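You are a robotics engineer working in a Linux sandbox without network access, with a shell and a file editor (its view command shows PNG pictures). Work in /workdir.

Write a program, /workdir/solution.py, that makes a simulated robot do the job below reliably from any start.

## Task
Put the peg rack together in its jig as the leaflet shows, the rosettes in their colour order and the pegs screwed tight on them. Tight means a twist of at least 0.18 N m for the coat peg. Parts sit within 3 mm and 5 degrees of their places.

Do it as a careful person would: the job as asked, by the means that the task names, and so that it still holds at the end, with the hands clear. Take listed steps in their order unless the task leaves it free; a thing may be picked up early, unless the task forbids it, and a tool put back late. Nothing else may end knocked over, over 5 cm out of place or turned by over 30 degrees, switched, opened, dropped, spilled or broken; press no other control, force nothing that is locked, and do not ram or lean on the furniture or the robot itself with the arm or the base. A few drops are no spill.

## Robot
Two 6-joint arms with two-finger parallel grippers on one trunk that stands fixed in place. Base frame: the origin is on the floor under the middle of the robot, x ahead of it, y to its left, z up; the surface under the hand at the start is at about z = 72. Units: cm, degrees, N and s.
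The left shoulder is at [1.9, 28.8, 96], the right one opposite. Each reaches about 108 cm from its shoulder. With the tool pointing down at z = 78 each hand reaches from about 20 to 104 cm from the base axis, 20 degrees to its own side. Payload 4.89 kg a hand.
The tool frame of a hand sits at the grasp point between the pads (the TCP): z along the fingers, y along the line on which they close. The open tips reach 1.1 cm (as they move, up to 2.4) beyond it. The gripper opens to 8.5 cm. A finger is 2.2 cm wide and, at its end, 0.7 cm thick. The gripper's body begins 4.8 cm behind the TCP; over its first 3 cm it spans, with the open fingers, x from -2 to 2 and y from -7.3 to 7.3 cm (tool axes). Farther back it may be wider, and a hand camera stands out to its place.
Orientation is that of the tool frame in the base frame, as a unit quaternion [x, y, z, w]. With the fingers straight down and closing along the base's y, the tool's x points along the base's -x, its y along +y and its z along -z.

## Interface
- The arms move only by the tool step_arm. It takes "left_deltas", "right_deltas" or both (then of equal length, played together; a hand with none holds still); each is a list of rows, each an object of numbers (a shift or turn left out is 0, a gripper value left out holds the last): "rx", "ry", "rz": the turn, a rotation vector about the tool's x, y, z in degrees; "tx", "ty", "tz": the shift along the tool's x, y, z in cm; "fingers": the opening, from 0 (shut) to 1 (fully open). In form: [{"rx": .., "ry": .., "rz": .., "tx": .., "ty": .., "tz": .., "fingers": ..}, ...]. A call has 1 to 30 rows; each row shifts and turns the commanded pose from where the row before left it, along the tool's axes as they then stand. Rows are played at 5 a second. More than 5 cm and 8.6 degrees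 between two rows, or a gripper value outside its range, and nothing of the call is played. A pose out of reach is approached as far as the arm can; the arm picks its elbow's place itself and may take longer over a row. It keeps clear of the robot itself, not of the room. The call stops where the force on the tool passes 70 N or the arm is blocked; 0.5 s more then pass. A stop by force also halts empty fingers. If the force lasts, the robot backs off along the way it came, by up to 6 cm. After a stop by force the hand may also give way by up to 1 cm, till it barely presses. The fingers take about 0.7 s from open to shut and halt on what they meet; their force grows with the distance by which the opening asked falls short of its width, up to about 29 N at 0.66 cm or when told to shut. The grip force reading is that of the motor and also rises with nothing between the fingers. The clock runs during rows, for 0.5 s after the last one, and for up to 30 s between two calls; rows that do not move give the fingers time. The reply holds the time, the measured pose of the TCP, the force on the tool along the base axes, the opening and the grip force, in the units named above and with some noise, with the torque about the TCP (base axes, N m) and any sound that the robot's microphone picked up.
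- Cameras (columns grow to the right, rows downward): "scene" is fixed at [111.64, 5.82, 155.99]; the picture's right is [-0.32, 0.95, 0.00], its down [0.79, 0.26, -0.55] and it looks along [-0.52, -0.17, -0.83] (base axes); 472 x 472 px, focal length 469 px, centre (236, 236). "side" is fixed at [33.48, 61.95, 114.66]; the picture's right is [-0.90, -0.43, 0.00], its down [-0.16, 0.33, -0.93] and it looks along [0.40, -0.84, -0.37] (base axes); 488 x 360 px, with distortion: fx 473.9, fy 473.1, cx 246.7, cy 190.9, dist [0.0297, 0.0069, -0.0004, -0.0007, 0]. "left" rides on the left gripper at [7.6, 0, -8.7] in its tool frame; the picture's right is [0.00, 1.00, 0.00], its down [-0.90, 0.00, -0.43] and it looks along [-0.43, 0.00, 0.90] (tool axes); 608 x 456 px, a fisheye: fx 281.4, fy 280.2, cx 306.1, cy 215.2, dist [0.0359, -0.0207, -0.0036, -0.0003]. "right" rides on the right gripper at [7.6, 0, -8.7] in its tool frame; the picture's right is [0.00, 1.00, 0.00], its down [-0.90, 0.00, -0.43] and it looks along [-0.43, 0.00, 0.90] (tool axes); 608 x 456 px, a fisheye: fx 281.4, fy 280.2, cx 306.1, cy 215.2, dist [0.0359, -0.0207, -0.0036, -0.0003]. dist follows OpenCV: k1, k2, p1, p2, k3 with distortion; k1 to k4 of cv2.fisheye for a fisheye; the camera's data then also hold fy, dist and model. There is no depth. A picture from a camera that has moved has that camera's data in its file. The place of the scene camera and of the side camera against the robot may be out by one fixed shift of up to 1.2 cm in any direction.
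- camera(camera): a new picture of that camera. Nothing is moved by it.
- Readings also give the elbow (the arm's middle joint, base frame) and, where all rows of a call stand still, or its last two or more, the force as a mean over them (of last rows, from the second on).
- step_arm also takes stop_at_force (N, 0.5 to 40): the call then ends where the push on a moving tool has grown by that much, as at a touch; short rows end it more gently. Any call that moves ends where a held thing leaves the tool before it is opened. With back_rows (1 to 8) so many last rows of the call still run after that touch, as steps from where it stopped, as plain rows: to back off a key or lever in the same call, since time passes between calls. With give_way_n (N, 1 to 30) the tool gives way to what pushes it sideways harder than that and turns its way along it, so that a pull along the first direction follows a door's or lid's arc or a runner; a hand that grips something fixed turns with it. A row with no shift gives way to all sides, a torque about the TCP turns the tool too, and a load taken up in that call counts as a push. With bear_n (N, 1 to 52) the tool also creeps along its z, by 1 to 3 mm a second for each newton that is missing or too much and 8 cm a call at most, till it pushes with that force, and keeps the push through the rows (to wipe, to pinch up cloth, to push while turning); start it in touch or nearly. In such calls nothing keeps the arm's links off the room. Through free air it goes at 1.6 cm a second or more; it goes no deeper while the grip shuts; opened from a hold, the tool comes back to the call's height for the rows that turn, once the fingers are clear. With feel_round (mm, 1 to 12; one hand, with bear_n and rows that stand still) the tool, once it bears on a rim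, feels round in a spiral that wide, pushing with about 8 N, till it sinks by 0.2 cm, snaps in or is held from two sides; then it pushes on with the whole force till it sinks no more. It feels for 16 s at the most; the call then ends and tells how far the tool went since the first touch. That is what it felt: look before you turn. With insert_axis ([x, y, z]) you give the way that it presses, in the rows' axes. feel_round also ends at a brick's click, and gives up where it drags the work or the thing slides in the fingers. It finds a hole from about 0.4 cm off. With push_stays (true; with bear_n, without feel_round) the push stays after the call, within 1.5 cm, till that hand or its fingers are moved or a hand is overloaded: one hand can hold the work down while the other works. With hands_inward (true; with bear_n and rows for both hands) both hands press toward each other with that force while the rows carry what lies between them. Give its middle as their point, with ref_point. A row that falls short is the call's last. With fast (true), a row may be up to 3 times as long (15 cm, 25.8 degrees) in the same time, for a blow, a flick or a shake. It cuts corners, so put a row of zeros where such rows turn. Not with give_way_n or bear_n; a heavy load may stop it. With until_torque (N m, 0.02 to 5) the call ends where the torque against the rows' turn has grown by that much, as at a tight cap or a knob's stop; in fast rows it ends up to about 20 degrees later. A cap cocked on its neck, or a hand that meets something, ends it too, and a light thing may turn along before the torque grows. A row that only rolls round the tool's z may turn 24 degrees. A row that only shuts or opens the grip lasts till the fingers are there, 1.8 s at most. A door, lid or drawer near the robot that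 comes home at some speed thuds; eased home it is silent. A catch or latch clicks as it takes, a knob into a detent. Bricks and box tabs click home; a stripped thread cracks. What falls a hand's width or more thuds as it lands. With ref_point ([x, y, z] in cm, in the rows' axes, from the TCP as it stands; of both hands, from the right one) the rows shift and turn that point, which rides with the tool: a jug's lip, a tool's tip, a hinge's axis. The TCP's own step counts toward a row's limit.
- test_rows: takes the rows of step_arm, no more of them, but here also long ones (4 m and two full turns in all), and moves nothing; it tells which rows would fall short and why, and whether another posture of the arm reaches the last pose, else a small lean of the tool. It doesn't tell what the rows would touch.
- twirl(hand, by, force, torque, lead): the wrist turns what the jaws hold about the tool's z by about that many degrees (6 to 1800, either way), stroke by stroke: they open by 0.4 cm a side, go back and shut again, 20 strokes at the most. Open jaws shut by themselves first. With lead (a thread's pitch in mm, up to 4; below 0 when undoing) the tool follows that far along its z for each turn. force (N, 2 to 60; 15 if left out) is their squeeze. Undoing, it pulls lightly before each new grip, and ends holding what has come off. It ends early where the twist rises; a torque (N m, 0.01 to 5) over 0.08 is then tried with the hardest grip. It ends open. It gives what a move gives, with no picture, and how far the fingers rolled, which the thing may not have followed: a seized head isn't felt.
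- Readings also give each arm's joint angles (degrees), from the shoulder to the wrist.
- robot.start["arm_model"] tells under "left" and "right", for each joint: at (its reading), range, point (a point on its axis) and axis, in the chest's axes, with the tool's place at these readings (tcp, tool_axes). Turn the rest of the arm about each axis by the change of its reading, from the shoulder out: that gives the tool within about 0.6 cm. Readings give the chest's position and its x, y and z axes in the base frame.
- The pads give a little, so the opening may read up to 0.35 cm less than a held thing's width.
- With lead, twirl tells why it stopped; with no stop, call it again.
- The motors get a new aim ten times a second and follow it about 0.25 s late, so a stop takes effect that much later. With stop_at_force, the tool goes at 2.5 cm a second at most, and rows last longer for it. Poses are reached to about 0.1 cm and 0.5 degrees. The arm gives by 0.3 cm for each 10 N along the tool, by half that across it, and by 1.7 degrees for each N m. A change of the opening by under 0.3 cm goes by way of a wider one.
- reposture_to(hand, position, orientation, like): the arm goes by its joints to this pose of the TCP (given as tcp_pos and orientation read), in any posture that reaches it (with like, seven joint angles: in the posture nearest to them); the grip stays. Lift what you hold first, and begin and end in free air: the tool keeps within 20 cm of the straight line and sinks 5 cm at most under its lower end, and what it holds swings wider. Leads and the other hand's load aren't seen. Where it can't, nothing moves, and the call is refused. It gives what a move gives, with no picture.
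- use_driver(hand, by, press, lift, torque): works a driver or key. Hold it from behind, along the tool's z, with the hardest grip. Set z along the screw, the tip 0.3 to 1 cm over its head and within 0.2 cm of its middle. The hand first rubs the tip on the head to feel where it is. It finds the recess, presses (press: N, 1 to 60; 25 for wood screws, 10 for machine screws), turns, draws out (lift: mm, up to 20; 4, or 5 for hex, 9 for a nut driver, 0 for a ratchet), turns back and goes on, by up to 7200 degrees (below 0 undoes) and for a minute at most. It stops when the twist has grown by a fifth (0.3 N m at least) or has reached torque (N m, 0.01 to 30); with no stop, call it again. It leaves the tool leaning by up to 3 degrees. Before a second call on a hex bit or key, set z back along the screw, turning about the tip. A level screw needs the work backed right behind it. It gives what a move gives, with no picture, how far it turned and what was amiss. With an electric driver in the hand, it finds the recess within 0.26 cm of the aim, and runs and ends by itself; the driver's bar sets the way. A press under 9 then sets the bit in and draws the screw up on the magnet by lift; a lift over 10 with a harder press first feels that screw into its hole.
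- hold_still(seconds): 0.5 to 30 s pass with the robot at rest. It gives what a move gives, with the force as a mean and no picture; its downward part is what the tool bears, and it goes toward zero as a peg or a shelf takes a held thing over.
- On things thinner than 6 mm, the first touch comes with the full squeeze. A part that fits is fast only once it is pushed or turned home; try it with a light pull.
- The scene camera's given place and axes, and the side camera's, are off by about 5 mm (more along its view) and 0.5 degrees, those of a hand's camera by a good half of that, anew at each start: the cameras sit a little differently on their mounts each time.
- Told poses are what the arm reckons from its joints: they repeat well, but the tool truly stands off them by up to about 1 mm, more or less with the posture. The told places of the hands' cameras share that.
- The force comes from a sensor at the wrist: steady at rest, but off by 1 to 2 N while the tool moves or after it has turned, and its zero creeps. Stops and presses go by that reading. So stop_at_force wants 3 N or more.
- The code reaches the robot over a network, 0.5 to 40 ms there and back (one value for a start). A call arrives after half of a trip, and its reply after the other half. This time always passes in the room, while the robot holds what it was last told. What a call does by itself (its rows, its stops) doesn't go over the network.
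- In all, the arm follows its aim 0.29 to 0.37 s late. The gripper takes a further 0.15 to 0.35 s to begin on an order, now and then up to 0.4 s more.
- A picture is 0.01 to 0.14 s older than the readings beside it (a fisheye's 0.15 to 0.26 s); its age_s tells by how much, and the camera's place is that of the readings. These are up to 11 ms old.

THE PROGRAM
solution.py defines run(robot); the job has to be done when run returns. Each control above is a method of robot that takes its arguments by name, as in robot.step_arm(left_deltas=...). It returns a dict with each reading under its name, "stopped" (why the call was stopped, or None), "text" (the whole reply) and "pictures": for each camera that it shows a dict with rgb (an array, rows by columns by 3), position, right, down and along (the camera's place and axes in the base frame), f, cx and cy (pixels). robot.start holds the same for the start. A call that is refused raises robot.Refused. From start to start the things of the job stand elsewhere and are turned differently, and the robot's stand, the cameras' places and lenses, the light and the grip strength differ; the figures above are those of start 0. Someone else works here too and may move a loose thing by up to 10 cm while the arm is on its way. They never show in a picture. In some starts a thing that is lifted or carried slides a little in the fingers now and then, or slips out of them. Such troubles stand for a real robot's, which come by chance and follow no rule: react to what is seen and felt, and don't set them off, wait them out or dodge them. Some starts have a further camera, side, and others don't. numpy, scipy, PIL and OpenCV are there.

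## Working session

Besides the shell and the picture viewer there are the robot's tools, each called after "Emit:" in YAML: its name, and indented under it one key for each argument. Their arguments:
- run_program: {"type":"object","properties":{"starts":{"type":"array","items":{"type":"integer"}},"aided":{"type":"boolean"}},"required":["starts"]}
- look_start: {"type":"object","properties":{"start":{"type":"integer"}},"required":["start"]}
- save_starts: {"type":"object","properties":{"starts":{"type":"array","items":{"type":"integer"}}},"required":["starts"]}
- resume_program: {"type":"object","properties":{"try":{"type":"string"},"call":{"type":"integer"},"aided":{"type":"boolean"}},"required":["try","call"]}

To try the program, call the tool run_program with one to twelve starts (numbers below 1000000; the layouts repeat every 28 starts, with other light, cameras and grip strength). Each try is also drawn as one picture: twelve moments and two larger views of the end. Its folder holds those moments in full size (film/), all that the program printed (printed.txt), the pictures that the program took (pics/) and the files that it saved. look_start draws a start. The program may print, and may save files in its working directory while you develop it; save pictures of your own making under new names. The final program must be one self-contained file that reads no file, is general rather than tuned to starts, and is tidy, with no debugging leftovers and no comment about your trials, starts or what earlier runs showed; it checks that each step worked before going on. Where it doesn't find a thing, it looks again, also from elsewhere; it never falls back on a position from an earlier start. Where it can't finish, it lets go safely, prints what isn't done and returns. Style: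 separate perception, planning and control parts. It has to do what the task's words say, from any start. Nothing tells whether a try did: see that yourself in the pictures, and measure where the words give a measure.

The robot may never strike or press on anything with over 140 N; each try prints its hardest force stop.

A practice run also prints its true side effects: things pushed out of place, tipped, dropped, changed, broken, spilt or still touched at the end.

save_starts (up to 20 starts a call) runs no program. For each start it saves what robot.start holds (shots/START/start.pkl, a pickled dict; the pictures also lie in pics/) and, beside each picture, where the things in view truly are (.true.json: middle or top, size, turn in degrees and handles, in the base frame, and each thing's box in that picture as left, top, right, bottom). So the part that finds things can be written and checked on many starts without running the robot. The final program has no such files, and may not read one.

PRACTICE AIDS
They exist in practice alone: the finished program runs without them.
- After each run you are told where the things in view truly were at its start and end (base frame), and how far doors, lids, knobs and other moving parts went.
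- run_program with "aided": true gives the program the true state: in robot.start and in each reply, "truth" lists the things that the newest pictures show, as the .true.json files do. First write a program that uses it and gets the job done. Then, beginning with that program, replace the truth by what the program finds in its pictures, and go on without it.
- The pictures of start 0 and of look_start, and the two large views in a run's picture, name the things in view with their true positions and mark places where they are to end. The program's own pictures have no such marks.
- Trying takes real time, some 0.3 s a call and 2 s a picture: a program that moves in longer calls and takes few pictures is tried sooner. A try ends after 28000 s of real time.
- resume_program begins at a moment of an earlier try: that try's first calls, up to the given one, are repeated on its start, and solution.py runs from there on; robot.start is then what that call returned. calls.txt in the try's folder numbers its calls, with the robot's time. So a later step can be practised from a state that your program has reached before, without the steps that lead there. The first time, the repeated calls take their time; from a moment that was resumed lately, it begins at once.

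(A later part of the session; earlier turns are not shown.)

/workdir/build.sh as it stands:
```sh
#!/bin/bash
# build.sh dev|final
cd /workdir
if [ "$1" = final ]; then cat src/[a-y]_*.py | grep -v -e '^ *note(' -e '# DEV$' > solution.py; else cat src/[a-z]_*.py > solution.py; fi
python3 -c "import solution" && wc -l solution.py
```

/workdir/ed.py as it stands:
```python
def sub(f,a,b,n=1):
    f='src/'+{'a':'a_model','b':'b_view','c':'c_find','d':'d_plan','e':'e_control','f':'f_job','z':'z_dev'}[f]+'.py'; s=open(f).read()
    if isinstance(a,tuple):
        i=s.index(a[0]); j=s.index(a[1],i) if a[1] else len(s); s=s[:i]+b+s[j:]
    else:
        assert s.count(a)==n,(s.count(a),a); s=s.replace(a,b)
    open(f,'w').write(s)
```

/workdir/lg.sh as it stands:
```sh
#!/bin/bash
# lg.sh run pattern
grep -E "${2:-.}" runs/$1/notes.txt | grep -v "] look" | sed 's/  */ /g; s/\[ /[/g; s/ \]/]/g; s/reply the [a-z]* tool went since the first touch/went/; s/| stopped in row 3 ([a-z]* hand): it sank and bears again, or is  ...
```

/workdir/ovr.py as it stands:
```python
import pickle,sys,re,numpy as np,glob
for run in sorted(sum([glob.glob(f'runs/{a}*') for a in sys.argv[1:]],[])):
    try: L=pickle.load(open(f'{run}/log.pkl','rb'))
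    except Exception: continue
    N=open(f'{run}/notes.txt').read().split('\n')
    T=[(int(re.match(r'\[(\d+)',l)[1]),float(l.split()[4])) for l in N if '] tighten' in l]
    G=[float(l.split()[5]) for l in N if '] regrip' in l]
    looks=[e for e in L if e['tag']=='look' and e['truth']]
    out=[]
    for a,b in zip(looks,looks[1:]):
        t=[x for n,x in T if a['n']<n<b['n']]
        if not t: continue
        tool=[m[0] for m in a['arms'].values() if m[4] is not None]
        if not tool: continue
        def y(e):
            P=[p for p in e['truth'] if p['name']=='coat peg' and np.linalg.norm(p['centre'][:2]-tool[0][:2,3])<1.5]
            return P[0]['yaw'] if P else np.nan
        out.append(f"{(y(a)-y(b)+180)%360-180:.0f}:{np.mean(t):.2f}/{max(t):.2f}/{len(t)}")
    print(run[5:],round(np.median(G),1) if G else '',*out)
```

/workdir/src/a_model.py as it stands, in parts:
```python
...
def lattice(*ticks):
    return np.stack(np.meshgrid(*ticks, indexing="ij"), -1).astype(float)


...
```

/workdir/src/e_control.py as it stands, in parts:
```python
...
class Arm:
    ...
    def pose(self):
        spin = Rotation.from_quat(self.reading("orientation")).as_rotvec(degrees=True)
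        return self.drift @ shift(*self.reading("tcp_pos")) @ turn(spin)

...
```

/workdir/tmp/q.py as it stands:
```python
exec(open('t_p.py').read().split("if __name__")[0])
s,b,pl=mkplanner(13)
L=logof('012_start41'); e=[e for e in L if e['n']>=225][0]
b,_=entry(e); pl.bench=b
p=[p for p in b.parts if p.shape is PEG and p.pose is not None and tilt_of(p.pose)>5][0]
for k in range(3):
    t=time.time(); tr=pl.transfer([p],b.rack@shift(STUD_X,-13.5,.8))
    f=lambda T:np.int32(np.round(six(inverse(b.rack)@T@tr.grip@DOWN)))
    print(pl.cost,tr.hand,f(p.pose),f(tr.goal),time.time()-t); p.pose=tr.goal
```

Emit:
resume_program:
  try: "015_start102"
  call: 121
  aided: true

```text
start 102: the program ran to its end; ended at 401 s after 106 calls; force stops 0; side effects: none; picture: runs/016_start102/film.png
truly, at the start (base frame, cm): red rosette middle [69.5, 39.0, 74.3], turned -90.0 degrees; yellow rosette middle [57.5, 39.0, 74.3], turned -90.0 degrees; green rosette middle [75.5, 39.0, 74.3], turned -90.0 degrees; blue rosette middle [63.5, 39.0, 74.3], turned -90.0 degrees; shelf bracket middle [56.5, 21.0, 76.5], turned -90.0 degrees; shelf bracket middle [56.5, 12.0, 76.5], turned -90.0 degrees; shelf bracket middle [56.5, 3.0, 76.5], turned -90.0 degrees; rack shelf middle [78.3, 12.0, 77.1], turned -90.0 degrees; coat peg middle [55.2, -19.5, 75.7], turned -175.0 degrees; coat peg middle [60.5, -18.0, 75.7], turned 77.0 degrees; coat peg middle [53.6, -4.4, 75.7], turned -156.0 degrees; coat peg middle [77.1, -19.6, 75.7], turned -31.0 degrees; rack back middle [68.5, 12.0, 74.7], turned -90.0 degrees; rack jig middle [66.5, 12.0, 73.3], turned -90.0 degrees; sanding block middle [80.0, 51.5, 73.5], turned -2.0 degrees; rack leaflet middle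 [90.6, 20.3, 86.2], turned -88.0 degrees
truly, at the end (base frame, cm): red rosette middle [65.7, 25.6, 75.1], turned -90.0 degrees; yellow rosette middle [65.7, 17.5, 75.1], turned -92.0 degrees; green rosette middle [65.6, 6.5, 75.1], turned -75.0 degrees; blue rosette middle [65.7, -1.5, 75.1], turned -91.0 degrees; shelf bracket middle [56.5, 21.0, 76.5], turned -90.0 degrees; shelf bracket middle [56.5, 12.0, 76.5], turned -90.0 degrees; shelf bracket middle [56.5, 3.0, 76.5], turned -90.0 degrees; rack shelf middle [78.3, 12.0, 77.1], turned -90.0 degrees; coat peg middle [55.2, -19.5, 75.7], turned -175.0 degrees; coat peg middle [60.5, -18.0, 75.7], turned 77.0 degrees; coat peg middle [65.7, 25.5, 78.3], turned 172.0 degrees; coat peg middle [77.1, -19.6, 75.7], turned -31.0 degrees; rack back middle [68.5, 12.0, 74.7], turned -90.0 degrees; rack jig middle [66.5, 12.0, 73.3], turned -90.0 degrees; rack leaflet middle [90.6, 20.3, 86.2], turned -88.0 degrees; sanding block middle [80.0, 51.5, 73.5], turned -2.0 degrees
{'name': 'coat peg', 'centre': [65.7, 25.5, 78.3], 'size': [2.8, 2.8, 5.6], 'yaw': -11.0, 'tilt': 0, 'foot_top_z': [75.5, 81.1]}
over -176.0
s rolled -4.0 False m0 -0.10 m1 -0.07 open -0.09 twist 0.02 38.4 2.75 over -172.0 []
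s rolled -4.0 False m0 -0.10 m1 -0.09 open -0.13 twist 0.04 38.4 2.75 over -168.0 []
s rolled -4.0 False m0 -0.12 m1 -0.09 open -0.11 twist 0.02 38.4 2.75 over -164.0 []
s rolled -3.9 False m0 -0.11 m1 -0.08 open -0.10 twist 0.02 38.9 2.75 over -160.0 []
s rolled -4.0 False m0 -0.10 m1 -0.08 open -0.12 twist 0.04 38.2 2.75 over -156.0 []
s rolled -4.0 False m0 -0.12 m1 -0.08 open -0.10 twist 0.02 38.9 2.75 over -152.0 []
s rolled -4.1 False m0 -0.10 m1 -0.06 open -0.09 twist 0.03 38.3 2.75 over -147.0 []
s rolled -3.9 False m0 -0.10 m1 -0.08 open -0.09 twist 0.01 39.3 2.75 over -144.0 []
s rolled -3.9 False m0 -0.10 m1 -0.08 open -0.11 twist 0.03 39.2 2.75 over -140.0 []
s rolled -4.0 False m0 -0.11 m1 -0.09 open -0.11 twist 0.02 38.2 2.75 over -136.0 []
s rolled -4.2 False m0 -0.12 m1 -0.10 open -0.12 twist 0.02 38.3 2.75 over -131.0 []
s rolled -4.0 False m0 -0.12 m1 -0.07 open -0.10 twist 0.03 38.6 2.75 over -127.0 []
s rolled -4.0 False m0 -0.10 m1 -0.08 open -0.11 twist 0.03 38.8 2.75 over -124.0 []
s rolled -4.3 False m0 -0.12 m1 -0.07 open -0.09 twist 0.02 39.1 2.75 over -119.0 []
s rolled -4.0 False m0 -0.11 m1 -0.07 open -0.11 twist 0.04 38.6 2.75 over -115.0 []
s rolled -3.8 False m0 -0.12 m1 -0.06 open -0.08 twist 0.02 39.0 2.75 over -111.0 []
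s rolled -3.9 False m0 -0.07 m1 -0.06 open -0.09 twist 0.03 39.1 2.75 over -107.0 []
l rolled -24.3 False m0 -0.08 m1 -0.04 open -0.08 twist 0.04 39.0 2.75 over -83.0 []
l rolled -23.9 False m0 -0.07 m1 -0.04 open -0.07 twist 0.03 39.0 2.75 over -59.0 []
l rolled -24.0 False m0 -0.05 m1 0.00 open -0.03 twist 0.03 39.3 2.75 over -35.0 []
f rolled -40.0 False m0 -0.03 m1 0.19 open 0.00 twist 0.19 39.3 2.75 over 5.0 []
f rolled -39.9 False m0 0.01 m1 0.50 open 0.05 twist 0.45 38.8 2.75 over 28.0 []
b rolled 3.2 False m0 0.04 m1 -0.35 open 0.03 twist -0.38 38.7 2.75 over 25.0 []
b rolled 4.9 False m0 0.00 m1 -0.30 open 0.03 twist -0.33 39.2 2.75 over 21.0 []
b rolled 3.5 False m0 -0.01 m1 -0.21 open 0.02 twist -0.23 39.1 2.73 over 17.0 []
```

Emit:
resume_program:
  try: "015_start110"
  call: 121
  aided: true

```text
start 110: the program ran to its end; ended at 465 s after 95 calls; force stops 0; side effects: none; picture: runs/017_start110/film.png
truly, at the start (base frame, cm): red rosette middle [64.5, 24.0, 74.3], turned -90.0 degrees; yellow rosette middle [52.5, 24.0, 74.3], turned -90.0 degrees; green rosette middle [70.5, 24.0, 74.3], turned -90.0 degrees; blue rosette middle [58.5, 24.0, 74.3], turned -90.0 degrees; shelf bracket middle [51.5, 6.0, 76.5], turned -90.0 degrees; shelf bracket middle [51.5, -3.0, 76.5], turned -90.0 degrees; shelf bracket middle [51.5, -12.0, 76.5], turned -90.0 degrees; rack shelf middle [73.3, -3.0, 77.1], turned -90.0 degrees; coat peg middle [59.0, -32.7, 75.7], turned 70.0 degrees; coat peg middle [47.0, -24.1, 74.8], turned 121.0 degrees; coat peg middle [66.2, -37.1, 73.5], turned -12.0 degrees; coat peg middle [72.4, -27.7, 75.7], turned -80.0 degrees; sanding block middle [75.0, 36.5, 73.5], turned -2.0 degrees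; small scrubbing brush middle [74.5, 44.3, 73.7], turned 2.0 degrees; sponge middle [74.5, 52.2, 73.6]; rack back middle [63.5, -3.0, 74.7], turned -90.0 degrees
truly, at the end (base frame, cm): red rosette middle [60.8, 10.6, 75.1], turned -89.0 degrees; yellow rosette middle [60.7, 2.5, 75.1], turned -91.0 degrees; green rosette middle [60.7, -8.5, 75.1], turned -75.0 degrees; blue rosette middle [60.7, -16.5, 75.1], turned -91.0 degrees; shelf bracket middle [51.5, 6.0, 76.5], turned -90.0 degrees; shelf bracket middle [51.5, -3.0, 76.5], turned -90.0 degrees; shelf bracket middle [51.5, -12.0, 76.5], turned -90.0 degrees; rack shelf middle [73.3, -3.0, 77.1], turned -90.0 degrees; coat peg middle [59.0, -32.7, 75.7], turned 70.0 degrees; coat peg middle [60.7, 10.5, 78.3], turned 102.0 degrees; coat peg middle [66.2, -37.1, 73.5], turned -12.0 degrees; coat peg middle [72.4, -27.7, 75.7], turned -80.0 degrees; rack back middle [63.5, -3.0, 74.7], turned -90.0 degrees; rack jig middle [61.5, -3.0, 73.3], turned -90.0 degrees; sanding block middle [75.0, 36.5, 73.5], turned -2.0 degrees; rack leaflet middle [84.5, 2.5, 86.2], turned -90.0 degrees
{'name': 'coat peg', 'centre': [60.7, 10.5, 78.3], 'size': [2.8, 2.8, 5.6], 'yaw': -72.0, 'tilt': 0, 'foot_top_z': [75.5, 81.1]}
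over -40.0
a rolled 20.0 False m0 -0.16 m1 -0.09 open -0.12 twist 0.03 19.9 2.76 over -20.0 []
0.08 rolled 11.1 True m0 -0.13 m1 0.01 open 0.05 twist -0.04 19.8 2.76 over -9.0 []
0.12 rolled 11.3 True m0 0.03 m1 -0.07 open 0.02 twist -0.09 19.4 2.76 over 3.0 []
0.15 rolled 7.6 True m0 0.02 m1 -0.07 open 0.01 twist -0.08 20.1 2.76 over 10.0 []
0.18 rolled 2.0 True m0 0.00 m1 -0.03 open 0.02 twist -0.05 19.5 2.76 over 12.0 []
0.2 rolled 7.1 True m0 0.01 m1 -0.17 open 0.00 twist -0.17 20.1 2.76 over 15.0 []
0.22 rolled 4.0 True m0 -0.01 m1 -0.11 open 0.01 twist -0.12 19.7 2.76 over 16.0 []
0.24 rolled 19.5 True m0 0.02 m1 -0.10 open 0.03 twist -0.13 20.3 2.76 over 18.0 []
3 rolled 30.2 False m0 -0.12 m1 0.06 open -0.09 twist 0.15 19.7 2.76 over 19.0 []
8 rolled 80.0 False m0 -0.14 m1 0.17 open -0.01 twist 0.18 19.5 2.76 over 20.0 []
24 rolled 144.4 False m0 -0.12 m1 0.32 open 0.12 twist 0.20 19.4 2.76 over 21.0 []
hi rolled 60.1 False m0 -0.18 m1 0.10 open -0.04 twist 0.14 20.2 2.76 over 21.0 []
hi2 rolled 60.0 False m0 -0.18 m1 0.10 open -0.04 twist 0.14 19.4 2.67 over 22.0 []
lo rolled 59.8 False m0 -0.13 m1 0.16 open -0.03 twist 0.19 19.6 2.76 over 22.0 []
lo2 rolled 59.9 False m0 -0.15 m1 0.11 open -0.05 twist 0.16 19.9 2.73 over 23.0 []
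lo3 rolled 60.0 False m0 -0.14 m1 0.16 open -0.04 twist 0.20 19.7 2.73 over 23.0 []
x rolled 17.4 False m0 -0.12 m1 0.11 open -0.12 twist 0.23 19.1 2.76 over 24.0 []
0.18 the twist at the wrist rose to the torque asked for 24.0 ['clock: 445.6', 'fingers rolled: 0.0', 'strokes: 2', 'stopped: the twist at the wrist rose to the torque asked for']
0.22 None 25.0 ['clock: 455.6', 'fingers rolled: 90.0', 'strokes: 2']
0.3 None 26.0 ['clock: 465.4', 'fingers rolled: 90.0', 'strokes: 2']
```

```bash
cd /workdir && cat > tmp/e.py <<'E'
from ed import sub
sub('c',('    flat = lattice(np.arange(800)','\n\n@dataclass\nclass Bench'),'''    heights = np.full((800, 800), TABLE_Z)
    for solid in JIG:
        x, y = (np.abs(np.arange(800) / 10 - 40 - solid.pose[i, 3]) < solid.half[i] for i in (0, 1))
        heights[np.ix_(x, y)] = np.maximum(heights[np.ix_(x, y)], solid.pose[2, 3] + solid.half[2])
    return heights
''')
sub('b','self.rgb = np.asarray(picture["rgb"], np.float32)','self.rgb = np.asarray(picture["rgb"], np.uint8)')
sub('b','return cv2.GaussianBlur(image, (0, 0), width)','return cv2.GaussianBlur(np.float32(image), (0, 0), width)')
E
python3 tmp/e.py; python3 tmp/q.py | tail -2; grep -n "\.rgb" src/*.py | cut -c1-170; ./build.sh dev
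```

```text
cells 277 227 28.9
green rosette 277 241 32.8
src/b_view.py:29:        self.rgb = np.asarray(picture["rgb"], np.uint8)
src/b_view.py:50:        seen = ((pixels > 4) & (pixels < np.array(self.rgb.shape[1::-1]) - 5)).all(-1)
src/b_view.py:59:        r, g, b = np.moveaxis(np.log(blur(self.rgb, 0.7) + 6), -1, 0)
src/b_view.py:65:        r, g, b = np.moveaxis(blur(self.rgb, 0.8) + 30, -1, 0)
src/c_find.py:110:        light = np.array([sample(view.rgb[..., 0] - view.rgb[..., 2] / 2, view.project(points))
1722 solution.py
```

Emit:
run_program:
  starts: [100,113,110,202,204,206,207,210,211]
  aided: true

```text
start 100: the program ran to its end; ended at 606 s after 294 calls; force stops 0; side effects: none; picture: runs/018_start100/film.png
truly, at the start (base frame, cm): red rosette middle [79.5, 34.0, 74.3], turned -90.0 degrees; yellow rosette middle [67.5, 34.0, 74.3], turned -90.0 degrees; green rosette middle [85.5, 34.0, 74.3], turned -90.0 degrees; blue rosette middle [73.5, 34.0, 74.3], turned -90.0 degrees; shelf bracket middle [66.5, 16.0, 76.5], turned -90.0 degrees; shelf bracket middle [66.5, 7.0, 76.5], turned -90.0 degrees; shelf bracket middle [66.5, -2.0, 76.5], turned -90.0 degrees; rack shelf middle [88.3, 7.0, 77.1], turned -90.0 degrees; coat peg middle [79.5, -21.1, 75.7], turned 27.0 degrees; coat peg middle [86.8, -21.1, 75.7], turned -60.0 degrees; coat peg middle [66.3, -14.3, 75.7], turned -8.0 degrees; coat peg middle [88.1, -29.5, 74.8], turned 111.0 degrees; rack jig middle [76.5, 7.0, 73.3], turned -90.0 degrees; rack back middle [78.5, 7.0, 74.7], turned -90.0 degrees
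truly, at the end (base frame, cm): red rosette middle [75.7, 20.6, 75.1], turned -91.0 degrees; yellow rosette middle [75.8, 12.6, 75.1], turned -94.0 degrees; green rosette middle [75.8, 1.6, 75.1], turned -75.0 degrees; blue rosette middle [75.8, -6.4, 75.1], turned -90.0 degrees; shelf bracket middle [79.8, 25.0, 76.9], turned 0.0 degrees; shelf bracket middle [79.7, 7.1, 76.9], turned 0.0 degrees; shelf bracket middle [79.7, -11.0, 76.9], turned 0.0 degrees; rack shelf middle [82.7, 7.0, 77.5], turned -90.0 degrees; coat peg middle [75.7, 12.6, 78.3], turned 12.0 degrees; coat peg middle [75.7, 1.6, 78.3], turned -75.0 degrees; coat peg middle [75.7, 20.6, 78.3], turned -21.0 degrees; coat peg middle [75.7, -6.4, 78.3], turned 95.0 degrees; sanding block middle [90.0, 46.5, 73.5], turned -2.0 degrees; small scrubbing brush middle [89.5, 54.3, 73.7], turned 2.0 degrees; rack back middle [78.5, 7.0, 74.7], turned -90.0 degrees; tin of wax middle [90.5, -43.0, 74.0], turned -90.0 degrees
truly, parts that move: mist button slides from 0 (shut) to 5 (open) mm: -0 at the start, -0 to -0 on the way, -0 at the end
A peg is screwed on with 0.28 N m.
A peg is screwed on with 0.28 N m.
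A peg is screwed on with 0.28 N m.
A peg is screwed on with 0.28 N m.
The rack is assembled.
MB 290 cpu 67 clock 606.0 pics 67

start 113: the program ran to its end; ended at 640 s after 311 calls; force stops 0; side effects: none; picture: runs/018_start113/film.png
truly, at the start (base frame, cm): red rosette middle [79.5, 34.0, 74.3], turned -90.0 degrees; yellow rosette middle [67.5, 34.0, 74.3], turned -90.0 degrees; green rosette middle [85.5, 34.0, 74.3], turned -90.0 degrees; blue rosette middle [73.5, 34.0, 74.3], turned -90.0 degrees; shelf bracket middle [66.5, 16.0, 76.5], turned -90.0 degrees; shelf bracket middle [66.5, 7.0, 76.5], turned -90.0 degrees; shelf bracket middle [66.5, -2.0, 76.5], turned -90.0 degrees; rack shelf middle [88.3, 7.0, 77.1], turned -90.0 degrees; coat peg middle [86.1, -15.9, 75.7], turned -2.0 degrees; coat peg middle [77.4, -19.6, 75.7], turned -64.0 degrees; coat peg middle [65.1, -11.0, 75.7], turned 5.0 degrees; coat peg middle [98.5, -15.6, 74.8], turned -84.0 degrees; sanding block middle [90.0, 46.5, 73.5], turned -2.0 degrees; rack jig middle [76.5, 7.0, 73.3], turned -90.0 degrees; rack back middle [78.5, 7.0, 74.7], turned -90.0 degrees; small scrubbing brush middle [89.5, 54.3, 73.7], turned 2.0 degrees
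truly, at the end (base frame, cm): red rosette middle [75.7, 20.5, 75.1], turned -91.0 degrees; yellow rosette middle [75.7, 12.5, 75.1], turned -93.0 degrees; green rosette middle [75.7, 1.5, 75.1], turned -76.0 degrees; blue rosette middle [75.7, -6.4, 75.1], turned -89.0 degrees; shelf bracket middle [79.6, 25.0, 76.9], turned 0.0 degrees; shelf bracket middle [79.7, 7.0, 76.9], turned 0.0 degrees; shelf bracket middle [79.7, -11.0, 76.9], turned 0.0 degrees; rack shelf middle [82.6, 7.0, 77.5], turned -90.0 degrees; coat peg middle [75.7, 1.5, 78.3], turned -62.0 degrees; coat peg middle [75.7, 12.5, 78.3], turned -80.0 degrees; coat peg middle [75.7, 20.5, 78.3], turned -42.0 degrees; coat peg middle [75.7, -6.5, 78.3], turned -113.0 degrees; sanding block middle [90.0, 46.5, 73.5], turned -2.0 degrees; small scrubbing brush middle [89.5, 54.3, 73.7], turned 2.0 degrees; rack back middle [78.5, 7.0, 74.7], turned -90.0 degrees; tin of wax middle [90.5, -43.0, 74.0], turned -90.0 degrees
A peg is screwed on with 0.28 N m.
A peg is screwed on with 0.28 N m.
A peg is screwed on with 0.28 N m.
A peg is screwed on with 0.26 N m.
The rack is assembled.
MB 286 cpu 67 clock 639.6 pics 71

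start 110: the program ran to its end; ended at 793 s after 378 calls; force stops 0; side effects: none; picture: runs/018_start110/film.png
truly, at the start (base frame, cm): red rosette middle [64.5, 24.0, 74.3], turned -90.0 degrees; yellow rosette middle [52.5, 24.0, 74.3], turned -90.0 degrees; green rosette middle [70.5, 24.0, 74.3], turned -90.0 degrees; blue rosette middle [58.5, 24.0, 74.3], turned -90.0 degrees; shelf bracket middle [51.5, 6.0, 76.5], turned -90.0 degrees; shelf bracket middle [51.5, -3.0, 76.5], turned -90.0 degrees; shelf bracket middle [51.5, -12.0, 76.5], turned -90.0 degrees; rack shelf middle [73.3, -3.0, 77.1], turned -90.0 degrees; coat peg middle [59.0, -32.7, 75.7], turned 70.0 degrees; coat peg middle [47.0, -24.1, 74.8], turned 121.0 degrees; coat peg middle [66.2, -37.1, 73.5], turned -12.0 degrees; coat peg middle [72.4, -27.7, 75.7], turned -80.0 degrees; sanding block middle [75.0, 36.5, 73.5], turned -2.0 degrees; small scrubbing brush middle [74.5, 44.3, 73.7], turned 2.0 degrees; sponge middle [74.5, 52.2, 73.6]; rack back middle [63.5, -3.0, 74.7], turned -90.0 degrees
truly, at the end (base frame, cm): red rosette middle [60.8, 10.5, 75.1], turned -90.0 degrees; yellow rosette middle [60.8, 2.4, 75.1], turned -91.0 degrees; green rosette middle [60.8, -8.6, 75.1], turned -75.0 degrees; blue rosette middle [60.8, -16.6, 75.1], turned -91.0 degrees; shelf bracket middle [64.8, 15.0, 76.9], turned 0.0 degrees; shelf bracket middle [64.8, -21.0, 76.9], turned 0.0 degrees; shelf bracket middle [64.8, -3.0, 76.9], turned 0.0 degrees; rack shelf middle [67.8, -3.0, 77.5], turned -90.0 degrees; coat peg middle [60.8, 2.5, 78.3], turned 57.0 degrees; coat peg middle [60.8, 10.5, 78.3], turned 106.0 degrees; coat peg middle [60.8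, -16.5, 78.3], turned -65.0 degrees; coat peg middle [60.8, -8.5, 78.3], turned -140.0 degrees; sanding block middle [75.0, 36.5, 73.5], turned -2.0 degrees; small scrubbing brush middle [74.5, 44.3, 73.7], turned 2.0 degrees; tin of wax middle [75.5, -53.0, 74.0], turned -90.0 degrees; rack back middle [63.6, -3.0, 74.7], turned -90.0 degrees
A peg is screwed on with 0.18 N m.
A peg is screwed on with 0.18 N m.
A peg is screwed on with 0.20 N m.
A peg is screwed on with 0.18 N m.
The rack is assembled.
MB 283 cpu 73 clock 793.4 pics 71

start 202: the program ran to its end; ended at 686 s after 341 calls; force stops 0; side effects: none; picture: runs/018_start202/film.png
truly, at the start (base frame, cm): red rosette middle [64.5, 34.0, 74.3], turned -90.0 degrees; yellow rosette middle [52.5, 34.0, 74.3], turned -90.0 degrees; green rosette middle [70.5, 34.0, 74.3], turned -90.0 degrees; blue rosette middle [58.5, 34.0, 74.3], turned -90.0 degrees; shelf bracket middle [51.5, 16.0, 76.5], turned -90.0 degrees; shelf bracket middle [51.5, 7.0, 76.5], turned -90.0 degrees; shelf bracket middle [51.5, -2.0, 76.5], turned -90.0 degrees; rack shelf middle [73.3, 7.0, 77.1], turned -90.0 degrees; coat peg middle [47.8, -25.8, 74.8], turned -118.0 degrees; coat peg middle [55.1, -19.5, 75.7], turned -105.0 degrees; coat peg middle [48.3, -13.7, 75.7], turned 28.0 degrees; coat peg middle [71.9, -24.0, 75.7], turned 38.0 degrees; sanding block middle [75.0, 46.5, 73.5], turned -2.0 degrees; small scrubbing brush middle [74.5, 54.3, 73.7], turned 2.0 degrees; rack back middle [63.5, 7.0, 74.7], turned -90.0 degrees; rack jig middle [61.5, 7.0, 73.3], turned -90.0 degrees
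truly, at the end (base frame, cm): red rosette middle [60.7, 20.4, 75.1], turned -91.0 degrees; yellow rosette middle [60.8, 12.5, 75.1], turned -91.0 degrees; green rosette middle [60.7, 1.4, 75.1], turned -75.0 degrees; blue rosette middle [60.7, -6.5, 75.1], turned -110.0 degrees; shelf bracket middle [64.7, 24.9, 76.9], turned 0.0 degrees; shelf bracket middle [64.7, 6.9, 76.9], turned 0.0 degrees; shelf bracket middle [64.7, -11.1, 76.9], turned 0.0 degrees; rack shelf middle [67.7, 7.0, 77.5], turned -90.0 degrees; coat peg middle [60.7, 1.4, 78.3], turned -134.0 degrees; coat peg middle [60.7, -6.6, 78.3], turned 108.0 degrees; coat peg middle [60.7, 20.4, 78.3], turned 13.0 degrees; coat peg middle [60.7, 12.4, 78.3], turned 23.0 degrees; sanding block middle [75.0, 46.5, 73.5], turned -2.0 degrees; small scrubbing brush middle [74.5, 54.3, 73.7], turned 2.0 degrees; tin of wax middle [75.5, -43.0, 74.0], turned -90.0 degrees; rack back middle [63.5, 6.9, 74.7], turned -90.0 degrees
truly, parts that move: mist button slides from 0 (shut) to 5 (open) mm: -0 at the start, -0 to -0 on the way, -0 at the end
A peg is screwed on with 0.28 N m.
Trouble: the peg slipped out of the fingers.
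A peg is screwed on with 0.28 N m.
A peg is screwed on with 0.28 N m.
A peg is screwed on with 0.28 N m.
The rack is assembled.
MB 296 cpu 89 clock 686.1 pics 85

start 204: the program ran to its end; ended at 616 s after 295 calls; force stops 0; side effects: none; picture: runs/018_start204/film.png
truly, at the start (base frame, cm): red rosette middle [69.5, 24.0, 74.3], turned -90.0 degrees; yellow rosette middle [57.5, 24.0, 74.3], turned -90.0 degrees; green rosette middle [75.5, 24.0, 74.3], turned -90.0 degrees; blue rosette middle [63.5, 24.0, 74.3], turned -90.0 degrees; shelf bracket middle [56.5, 6.0, 76.5], turned -90.0 degrees; shelf bracket middle [56.5, -3.0, 76.5], turned -90.0 degrees; shelf bracket middle [56.5, -12.0, 76.5], turned -90.0 degrees; rack shelf middle [78.3, -3.0, 77.1], turned -90.0 degrees; coat peg middle [57.8, -22.4, 75.7], turned -147.0 degrees; coat peg middle [59.4, -30.9, 75.7], turned -105.0 degrees; coat peg middle [60.3, -36.0, 74.8], turned 26.0 degrees; coat peg middle [78.6, -27.7, 75.7], turned 21.0 degrees; rack back middle [68.5, -3.0, 74.7], turned -90.0 degrees; rack jig middle [66.5, -3.0, 73.3], turned -90.0 degrees; rack leaflet middle [89.8, 10.0, 86.2], turned -90.0 degrees; sanding block middle [80.0, 36.5, 73.5], turned -2.0 degrees
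truly, at the end (base frame, cm): red rosette middle [65.7, 10.4, 75.1], turned -91.0 degrees; yellow rosette middle [65.7, 2.4, 75.1], turned -91.0 degrees; green rosette middle [65.7, -8.6, 75.1], turned -76.0 degrees; blue rosette middle [65.7, -16.5, 75.1], turned -90.0 degrees; shelf bracket middle [69.7, 15.0, 76.9], turned 0.0 degrees; shelf bracket middle [69.7, -3.0, 76.9], turned 0.0 degrees; shelf bracket middle [69.6, -21.1, 76.9], turned 0.0 degrees; rack shelf middle [72.6, -3.0, 77.5], turned -90.0 degrees; coat peg middle [65.7, 10.5, 78.3], turned -165.0 degrees; coat peg middle [65.7, 2.5, 78.3], turned -73.0 degrees; coat peg middle [65.7, -8.5, 78.3], turned 11.0 degrees; coat peg middle [65.7, -16.5, 78.3], turned 50.0 degrees; sanding block middle [80.0, 36.5, 73.5], turned -2.0 degrees; small scrubbing brush middle [79.5, 44.3, 73.7], turned 2.0 degrees; tin of wax middle [80.5, -53.0, 74.0], turned -90.0 degrees; rack back middle [68.5, -3.0, 74.7], turned -90.0 degrees
truly, parts that move: mist button slides from 0 (shut) to 5 (open) mm: -0 at the start, -0 to -0 on the way, -0 at the end
A peg is screwed on with 0.28 N m.
A peg is screwed on with 0.28 N m.
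A peg is screwed on with 0.28 N m.
A peg is screwed on with 0.28 N m.
The rack is assembled.
MB 288 cpu 67 clock 616.1 pics 67

start 206: the program ran to its end; ended at 756 s after 355 calls; force stops 0; side effects: none; picture: runs/018_start206/film.png
truly, at the start (base frame, cm): red rosette middle [69.5, 24.0, 74.3], turned -90.0 degrees; yellow rosette middle [57.5, 24.0, 74.3], turned -90.0 degrees; green rosette middle [75.5, 24.0, 74.3], turned -90.0 degrees; blue rosette middle [63.5, 24.0, 74.3], turned -90.0 degrees; shelf bracket middle [56.5, 6.0, 76.5], turned -90.0 degrees; shelf bracket middle [56.5, -3.0, 76.5], turned -90.0 degrees; shelf bracket middle [56.5, -12.0, 76.5], turned -90.0 degrees; rack shelf middle [78.3, -3.0, 77.1], turned -90.0 degrees; coat peg middle [71.5, -37.8, 73.2], turned 6.0 degrees; coat peg middle [61.2, -34.8, 75.7], turned 16.0 degrees; coat peg middle [57.6, -22.0, 75.7], turned 73.0 degrees; coat peg middle [79.0, -39.5, 74.8], turned 146.0 degrees; sanding block middle [80.0, 36.5, 73.5], turned -2.0 degrees; small scrubbing brush middle [79.5, 44.3, 73.7], turned 2.0 degrees; rack back middle [68.5, -3.0, 74.7], turned -90.0 degrees; rack jig middle [66.5, -3.0, 73.3], turned -90.0 degrees
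truly, at the end (base frame, cm): red rosette middle [65.7, 10.5, 75.1], turned -91.0 degrees; yellow rosette middle [65.7, 2.4, 75.1], turned -92.0 degrees; green rosette middle [65.8, -8.5, 75.1], turned -75.0 degrees; blue rosette middle [65.8, -16.5, 75.1], turned -91.0 degrees; shelf bracket middle [69.7, 15.0, 76.9], turned 0.0 degrees; shelf bracket middle [69.7, -3.0, 76.9], turned 0.0 degrees; shelf bracket middle [69.7, -21.0, 76.9], turned 0.0 degrees; rack shelf middle [72.7, -3.0, 77.5], turned -90.0 degrees; coat peg middle [65.7, -16.5, 78.3], turned -116.0 degrees; coat peg middle [65.7, 2.5, 78.3], turned -1.0 degrees; coat peg middle [65.7, 10.5, 78.3], turned 59.0 degrees; coat peg middle [65.7, -8.5, 78.3], turned 132.0 degrees; sanding block middle [80.0, 36.5, 73.5], turned -2.0 degrees; small scrubbing brush middle [79.5, 44.3, 73.7], turned 2.0 degrees; tin of wax middle [80.5, -53.0, 74.0], turned -90.0 degrees; rack back middle [68.5, -3.0, 74.7], turned -90.0 degrees
truly, parts that move: spray cleaner trigger turns from 0 (shut) to 20 (open) degrees: -0 at the start, -0 to -0 on the way, -0 at the end
A peg is screwed on with 0.24 N m.
A peg is screwed on with 0.22 N m.
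A peg is screwed on with 0.24 N m.
A peg is screwed on with 0.22 N m.
The rack is assembled.
MB 290 cpu 75 clock 756.2 pics 71

start 207: the program ran to its end; ended at 687 s after 338 calls; force stops 0; side effects: none; picture: runs/018_start207/film.png
truly, at the start (base frame, cm): red rosette middle [69.5, 29.0, 74.3], turned -90.0 degrees; yellow rosette middle [57.5, 29.0, 74.3], turned -90.0 degrees; green rosette middle [75.5, 29.0, 74.3], turned -90.0 degrees; blue rosette middle [63.5, 29.0, 74.3], turned -90.0 degrees; shelf bracket middle [56.5, 11.0, 76.5], turned -90.0 degrees; shelf bracket middle [56.5, 2.0, 76.5], turned -90.0 degrees; shelf bracket middle [56.5, -7.0, 76.5], turned -90.0 degrees; rack shelf middle [78.3, 2.0, 77.1], turned -90.0 degrees; coat peg middle [75.9, -26.3, 75.7], turned -1.0 degrees; coat peg middle [59.2, -32.8, 73.2], turned 12.0 degrees; coat peg middle [65.3, -22.4, 75.7], turned -70.0 degrees; coat peg middle [78.4, -21.5, 75.7], turned -46.0 degrees; sanding block middle [80.0, 41.5, 73.5], turned -2.0 degrees; small scrubbing brush middle [79.5, 49.3, 73.7], turned 2.0 degrees; rack leaflet middle [90.9, 8.2, 86.2], turned -86.0 degrees; sponge middle [79.5, 57.2, 73.6]
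truly, at the end (base frame, cm): red rosette middle [65.7, 15.4, 75.1], turned -91.0 degrees; yellow rosette middle [65.7, 7.4, 75.1], turned -92.0 degrees; green rosette middle [65.7, -3.5, 75.1], turned -75.0 degrees; blue rosette middle [65.7, -11.6, 75.1], turned -91.0 degrees; shelf bracket middle [69.7, 20.0, 76.9], turned 0.0 degrees; shelf bracket middle [69.7, 2.0, 76.9], turned 0.0 degrees; shelf bracket middle [69.7, -16.1, 76.9], turned 0.0 degrees; rack shelf middle [72.6, 2.0, 77.5], turned -90.0 degrees; coat peg middle [65.7, 7.5, 78.3], turned -46.0 degrees; coat peg middle [65.7, -11.5, 78.3], turned -44.0 degrees; coat peg middle [65.7, 15.5, 78.3], turned -86.0 degrees; coat peg middle [65.7, -3.5, 78.3], turned -135.0 degrees; sanding block middle [80.0, 41.5, 73.5], turned -2.0 degrees; small scrubbing brush middle [79.5, 49.3, 73.7], turned 2.0 degrees; tin of wax middle [80.5, -48.0, 74.0], turned -90.0 degrees; rack back middle [68.5, 2.0, 74.7], turned -90.0 degrees
truly, parts that move: mist button slides from 0 (shut) to 5 (open) mm: -0 at the start, -0 to -0 on the way, -0 at the end
A peg is screwed on with 0.26 N m.
A peg is screwed on with 0.26 N m.
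A peg is screwed on with 0.26 N m.
A peg is screwed on with 0.26 N m.
The rack is assembled.
MB 289 cpu 78 clock 686.8 pics 81

start 210: the program ran to its end; ended at 615 s after 298 calls; force stops 0; side effects: none; picture: runs/018_start210/film.png
truly, at the start (base frame, cm): red rosette middle [74.5, 39.0, 74.3], turned -90.0 degrees; yellow rosette middle [62.5, 39.0, 74.3], turned -90.0 degrees; green rosette middle [80.5, 39.0, 74.3], turned -90.0 degrees; blue rosette middle [68.5, 39.0, 74.3], turned -90.0 degrees; shelf bracket middle [61.5, 21.0, 76.5], turned -90.0 degrees; shelf bracket middle [61.5, 12.0, 76.5], turned -90.0 degrees; shelf bracket middle [61.5, 3.0, 76.5], turned -90.0 degrees; rack shelf middle [83.3, 12.0, 77.1], turned -90.0 degrees; coat peg middle [82.5, -15.2, 75.7], turned -14.0 degrees; coat peg middle [72.5, -16.6, 75.7], turned 10.0 degrees; coat peg middle [58.3, 4.7, 75.7], turned 4.0 degrees; coat peg middle [82.1, -23.8, 74.8], turned -85.0 degrees; sanding block middle [85.0, 51.5, 73.5], turned -2.0 degrees; rack back middle [73.5, 12.0, 74.7], turned -90.0 degrees; rack jig middle [71.5, 12.0, 73.3], turned -90.0 degrees; small scrubbing brush middle [84.5, 59.3, 73.7], turned 2.0 degrees
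truly, at the end (base frame, cm): red rosette middle [70.8, 25.4, 75.1], turned -91.0 degrees; yellow rosette middle [70.7, 17.4, 75.1], turned -90.0 degrees; green rosette middle [70.8, 6.4, 75.1], turned -75.0 degrees; blue rosette middle [70.8, -1.5, 75.1], turned -91.0 degrees; shelf bracket middle [74.8, 30.0, 76.9], turned 0.0 degrees; shelf bracket middle [74.8, -6.1, 76.9], turned 0.0 degrees; shelf bracket middle [74.8, 11.9, 76.9], turned 0.0 degrees; rack shelf middle [77.7, 12.0, 77.5], turned -90.0 degrees; coat peg middle [70.8, 17.4, 78.3], turned -29.0 degrees; coat peg middle [70.8, 25.4, 78.3], turned -6.0 degrees; coat peg middle [70.8, -1.6, 78.3], turned -11.0 degrees; coat peg middle [70.8, 6.4, 78.3], turned -104.0 degrees; sanding block middle [85.0, 51.5, 73.5], turned -2.0 degrees; small scrubbing brush middle [84.5, 59.3, 73.7], turned 2.0 degrees; tin of wax middle [85.5, -38.0, 74.0], turned -90.0 degrees; rack back middle [73.6, 11.9, 74.7], turned -90.0 degrees
truly, parts that move: mist button slides from 0 (shut) to 5 (open) mm: -0 at the start, -0 to -0 on the way, -0 at the end; spray cleaner trigger turns from 0 (shut) to 20 (open) degrees: -0 at the start, -0 to -0 on the way, -0 at the end
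A peg is screwed on with 0.28 N m.
A peg is screwed on with 0.28 N m.
A peg is screwed on with 0.26 N m.
A peg is screwed on with 0.28 N m.
The rack is assembled.
MB 290 cpu 68 clock 614.7 pics 67

start 211: the program ran to its end; ended at 587 s after 295 calls; force stops 0; side effects: none; picture: runs/018_start211/film.png
truly, at the start (base frame, cm): red rosette middle [74.5, 24.0, 74.3], turned -90.0 degrees; yellow rosette middle [62.5, 24.0, 74.3], turned -90.0 degrees; green rosette middle [80.5, 24.0, 74.3], turned -90.0 degrees; blue rosette middle [68.5, 24.0, 74.3], turned -90.0 degrees; shelf bracket middle [61.5, 6.0, 76.5], turned -90.0 degrees; shelf bracket middle [61.5, -3.0, 76.5], turned -90.0 degrees; shelf bracket middle [61.5, -12.0, 76.5], turned -90.0 degrees; rack shelf middle [83.3, -3.0, 77.1], turned -90.0 degrees; coat peg middle [69.7, -30.8, 75.7], turned -156.0 degrees; coat peg middle [60.3, -24.3, 75.7], turned -8.0 degrees; coat peg middle [74.5, -30.0, 75.7], turned -90.0 degrees; coat peg middle [81.0, -34.5, 75.7], turned 146.0 degrees; rack back middle [73.5, -3.0, 74.7], turned -90.0 degrees; rack jig middle [71.5, -3.0, 73.3], turned -90.0 degrees; sanding block middle [85.0, 36.5, 73.5], turned -2.0 degrees; small scrubbing brush middle [84.5, 44.3, 73.7], turned 2.0 degrees
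truly, at the end (base frame, cm): red rosette middle [70.7, 10.4, 75.1], turned -91.0 degrees; yellow rosette middle [70.8, 2.5, 75.1], turned -91.0 degrees; green rosette middle [70.8, -8.6, 75.1], turned -75.0 degrees; blue rosette middle [70.8, -16.6, 75.1], turned -91.0 degrees; shelf bracket middle [74.7, 15.0, 76.9], turned 0.0 degrees; shelf bracket middle [74.7, -21.1, 76.9], turned 0.0 degrees; shelf bracket middle [74.7, -3.1, 76.9], turned 0.0 degrees; rack shelf middle [77.7, -3.0, 77.5], turned -90.0 degrees; coat peg middle [70.7, -8.6, 78.3], turned -170.0 degrees; coat peg middle [70.7, 10.4, 78.3], turned -22.0 degrees; coat peg middle [70.7, 2.4, 78.3], turned -105.0 degrees; coat peg middle [70.7, -16.6, 78.3], turned 128.0 degrees; sanding block middle [85.0, 36.5, 73.5], turned -2.0 degrees; small scrubbing brush middle [84.5, 44.3, 73.7], turned 2.0 degrees; tin of wax middle [85.5, -53.0, 74.0], turned -90.0 degrees; rack back middle [73.5, -3.1, 74.7], turned -90.0 degrees
A peg is screwed on with 0.28 N m.
A peg is screwed on with 0.28 N m.
A peg is screwed on with 0.28 N m.
A peg is screwed on with 0.28 N m.
The rack is assembled.
MB 288 cpu 63 clock 587.3 pics 67
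```

```bash
cd /workdir; python3 ovr.py 018; ./lg.sh 018_start202 'transfer|trouble|find|set down|reply|gone' 170 | sed -n 19,42p; echo; ./lg.sh 018_start207 'find|gone|trouble' 120 | sed -n 2,16p; cat st.py | head -30
```

```text
018_start100 29.2 15:0.28/0.28/1 15:0.28/0.28/1 16:0.28/0.28/1 17:0.28/0.28/1
018_start110 19.8 14:0.03/0.18/7 13:0.03/0.18/7 15:0.03/0.20/6 12:0.03/0.18/7
018_start113 30.8 14:0.28/0.28/1 15:0.28/0.28/1 15:0.28/0.28/1 14:0.13/0.26/2
018_start202 35.6 15:0.28/0.28/1 15:0.28/0.28/1 15:0.28/0.28/1 17:0.28/0.28/1
018_start204 41.5 18:0.28/0.28/1 15:0.28/0.28/1 14:0.28/0.28/1 16:0.28/0.28/1
018_start206 20.8 15:0.06/0.24/4 16:0.04/0.22/5 16:0.06/0.24/4 13:0.04/0.22/5
018_start207 30.8 15:0.13/0.26/2 15:0.13/0.26/2 14:0.13/0.26/2 14:0.13/0.26/2
018_start210 24.9 14:0.28/0.28/1 16:0.28/0.28/1 18:0.13/0.26/2 15:0.28/0.28/1
018_start211 38.8 14:0.28/0.28/1 15:0.28/0.28/1 17:0.28/0.28/1 18:0.28/0.28/1
[40 p16 101s] ==== transfer green rosette 0.93 left True [7.01 27.01 1.15 0 0 -15.97] [-2.8 -5.5 1.95 0 0 0.]
[58 p21 129s] ==== transfer yellow rosette 0.44 left True [-10.96 27.02 1.15 0 0 0.37] [-2.8 5.5 1.95 0 0 0.]
[76 p26 154s] ==== transfer red rosette 0.06 left True [1.04 27.02 1.15 0 0 0.4] [-2.8 13.5 1.95 0 0 0.]
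[94 p31 179s] ==== transfer peg 1.14 right True [-15.27 -20.69 3.85 0 0 -0.41] [-2.8 13.5 6.45 0 0 0.]
[125 p34 254s] TQ5
[127 p35 257s] ==== transfer peg 0.88 right True [-8.48 -26.5 3.85 0 0 -0.32] [-2.8 5.5 6.45 0 0 0.]
[134 p36 268s] trouble the peg slipped out of the fingers
[158 p49 295s] find peg 0.56 [-9.99 -44.47 -1.48] 83.07
[158 p49 295s] ==== transfer peg 1.02 right True [8.33 -31.02 3.85 0 0 -0.19] [-2.8 5.5 6.45 0 0 0.]
[189 p52 375s] TQ7
[191 p53 378s] ==== transfer peg 0.63 right True [-15.81 -32.8 2.95 0 0 1.21] [-2.8 -5.5 6.45 0 0 0.]
[222 p56 452s] TQ5
[224 p57 455s] ==== transfer peg 7.91 right False [-9.73 -47.08 -0.04 24.28 26.81 -81.78] [-8.96 -29.44 3.78 -13.08 -48.82 -28.05]
[239 p61 493s] set down 0.37 [0.05 -0.1 0 0. 0 -0.]
[239 p61 493s] ==== transfer peg 0.15 right True [-7.89 -30.01 3.85 0 0 -0.14] [-2.8 -13.5 6.45 0 0 0.]
[270 p64 565s] TQ7
[272 p65 567s] ==== transfer bracket 0.72 left True [-11.98 8.25 4.6 0 0. -90.15] [2.05 18. 5. 0 0 0.]
[288 p70 595s] ==== transfer bracket 0.77 right True [-12.02 -0.79 4.6 0 0 -89.89] [2.05 0 5. 0 0 0.]
[303 p73 630s] went: [-0.03, -0.21, 0.0] sank
[306 p75 632s] ==== transfer bracket 0.71 right True [-12.02 -9.79 4.6 0 0 -90.21] [2.05 -18. 5. 0 0 0.]
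[323 p80 659s] ==== transfer shelf 2.08 right True [9.85 -2.62 5.8 0 0 90.] [4.2 -2.6 6.2 0 0 90.]

[19 p10 42s] find bracket 0.47 [-12.02 -0.03 1.8] 0.0
[19 p10 42s] find bracket 0.43 [-12.06 9.04 1.8] 0.0
[19 p10 42s] find bracket 0.41 [-11.97 -8.98 1.8] 0.0
[19 p10 42s] find peg 0.44 [9.83 -23.51 1.] 0.0
[19 p10 42s] find peg 0.43 [-9.32 -34.73 -1.49] 83.76
[19 p10 42s] find peg 0.42 [-3.23 -24.39 1.] 0.0
[19 p10 42s] find peg 0.38 [7.35 -28.28 1.] 0.0
[19 p10 42s] find red rosette 0.64 [0.97 27.02 -0.4] 0.0
[19 p10 42s] find yellow rosette 0.6 [-11.03 27.03 -0.4] 0.0
[19 p10 42s] find green rosette 0.66 [6.97 27.03 -0.4] 0.0
[19 p10 42s] find green rosette 0.26 [9.62 -45.71 -0.79] 61.69
[19 p10 42s] find green rosette 0.26 [8.43 -46.61 -0.76] 62.25
[19 p10 42s] find green rosette 0.23 [12.26 -47.1 -2.26] 19.84
[19 p10 42s] find blue rosette 0.69 [-5.03 27.03 -0.4] 0.0
import re,sys,glob,numpy as np,collections
np.set_printoptions(precision=2,suppress=True,linewidth=200)
vec=lambda s:np.array(s.split(),float)
S=collections.defaultdict(list)
for f in sorted(glob.glob(f'runs/{sys.argv[1]}*/notes.txt')):
    L=open(f).read().split('\n'); r=f.split('/')[1].split('t')[-1]
    for l,nx in zip(L,L[1:]):
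        m=re.match(r'\[(\d+) .*?\] (held|relook|placed) (?:\w+ (?=ros))?(\w+) ([\d.]+|None) \[(.*?)\](?: \| true-believed \[(.*?)\] tilt (\d+))?',l)
        if m and not (m[2]=='held' and '] held' in nx):
            d=vec(m[5]); tb=vec(m[6]) if m[6] else np.zeros(3); sup=float(m[4].replace('None','0'))
            S[m[2],m[3]].append(sup)
            if np.abs(d[:3]).max()>.27 or np.abs(d[3:]).max()>3 or np.abs(tb).max()>.27: print(r,m[1],m[2],m[3],sup,d,'tb',tb,m[7])
        m=re.match(r'\[(\d+) .*?\] (gone\?|find) (?:\w+ (?=ros))?(\w+) ([\d.]+)',l)
        if m: S[m[2],m[3]].append(float(m[4]))
        m=re.match(r'\[(\d+) .*?\] (seat \w+)',l)
        if m: S[m[2],''].append(0)
for k in sorted(S): print(*k,len(S[k]),np.percentile(S[k],[0,10,50,100]))
```

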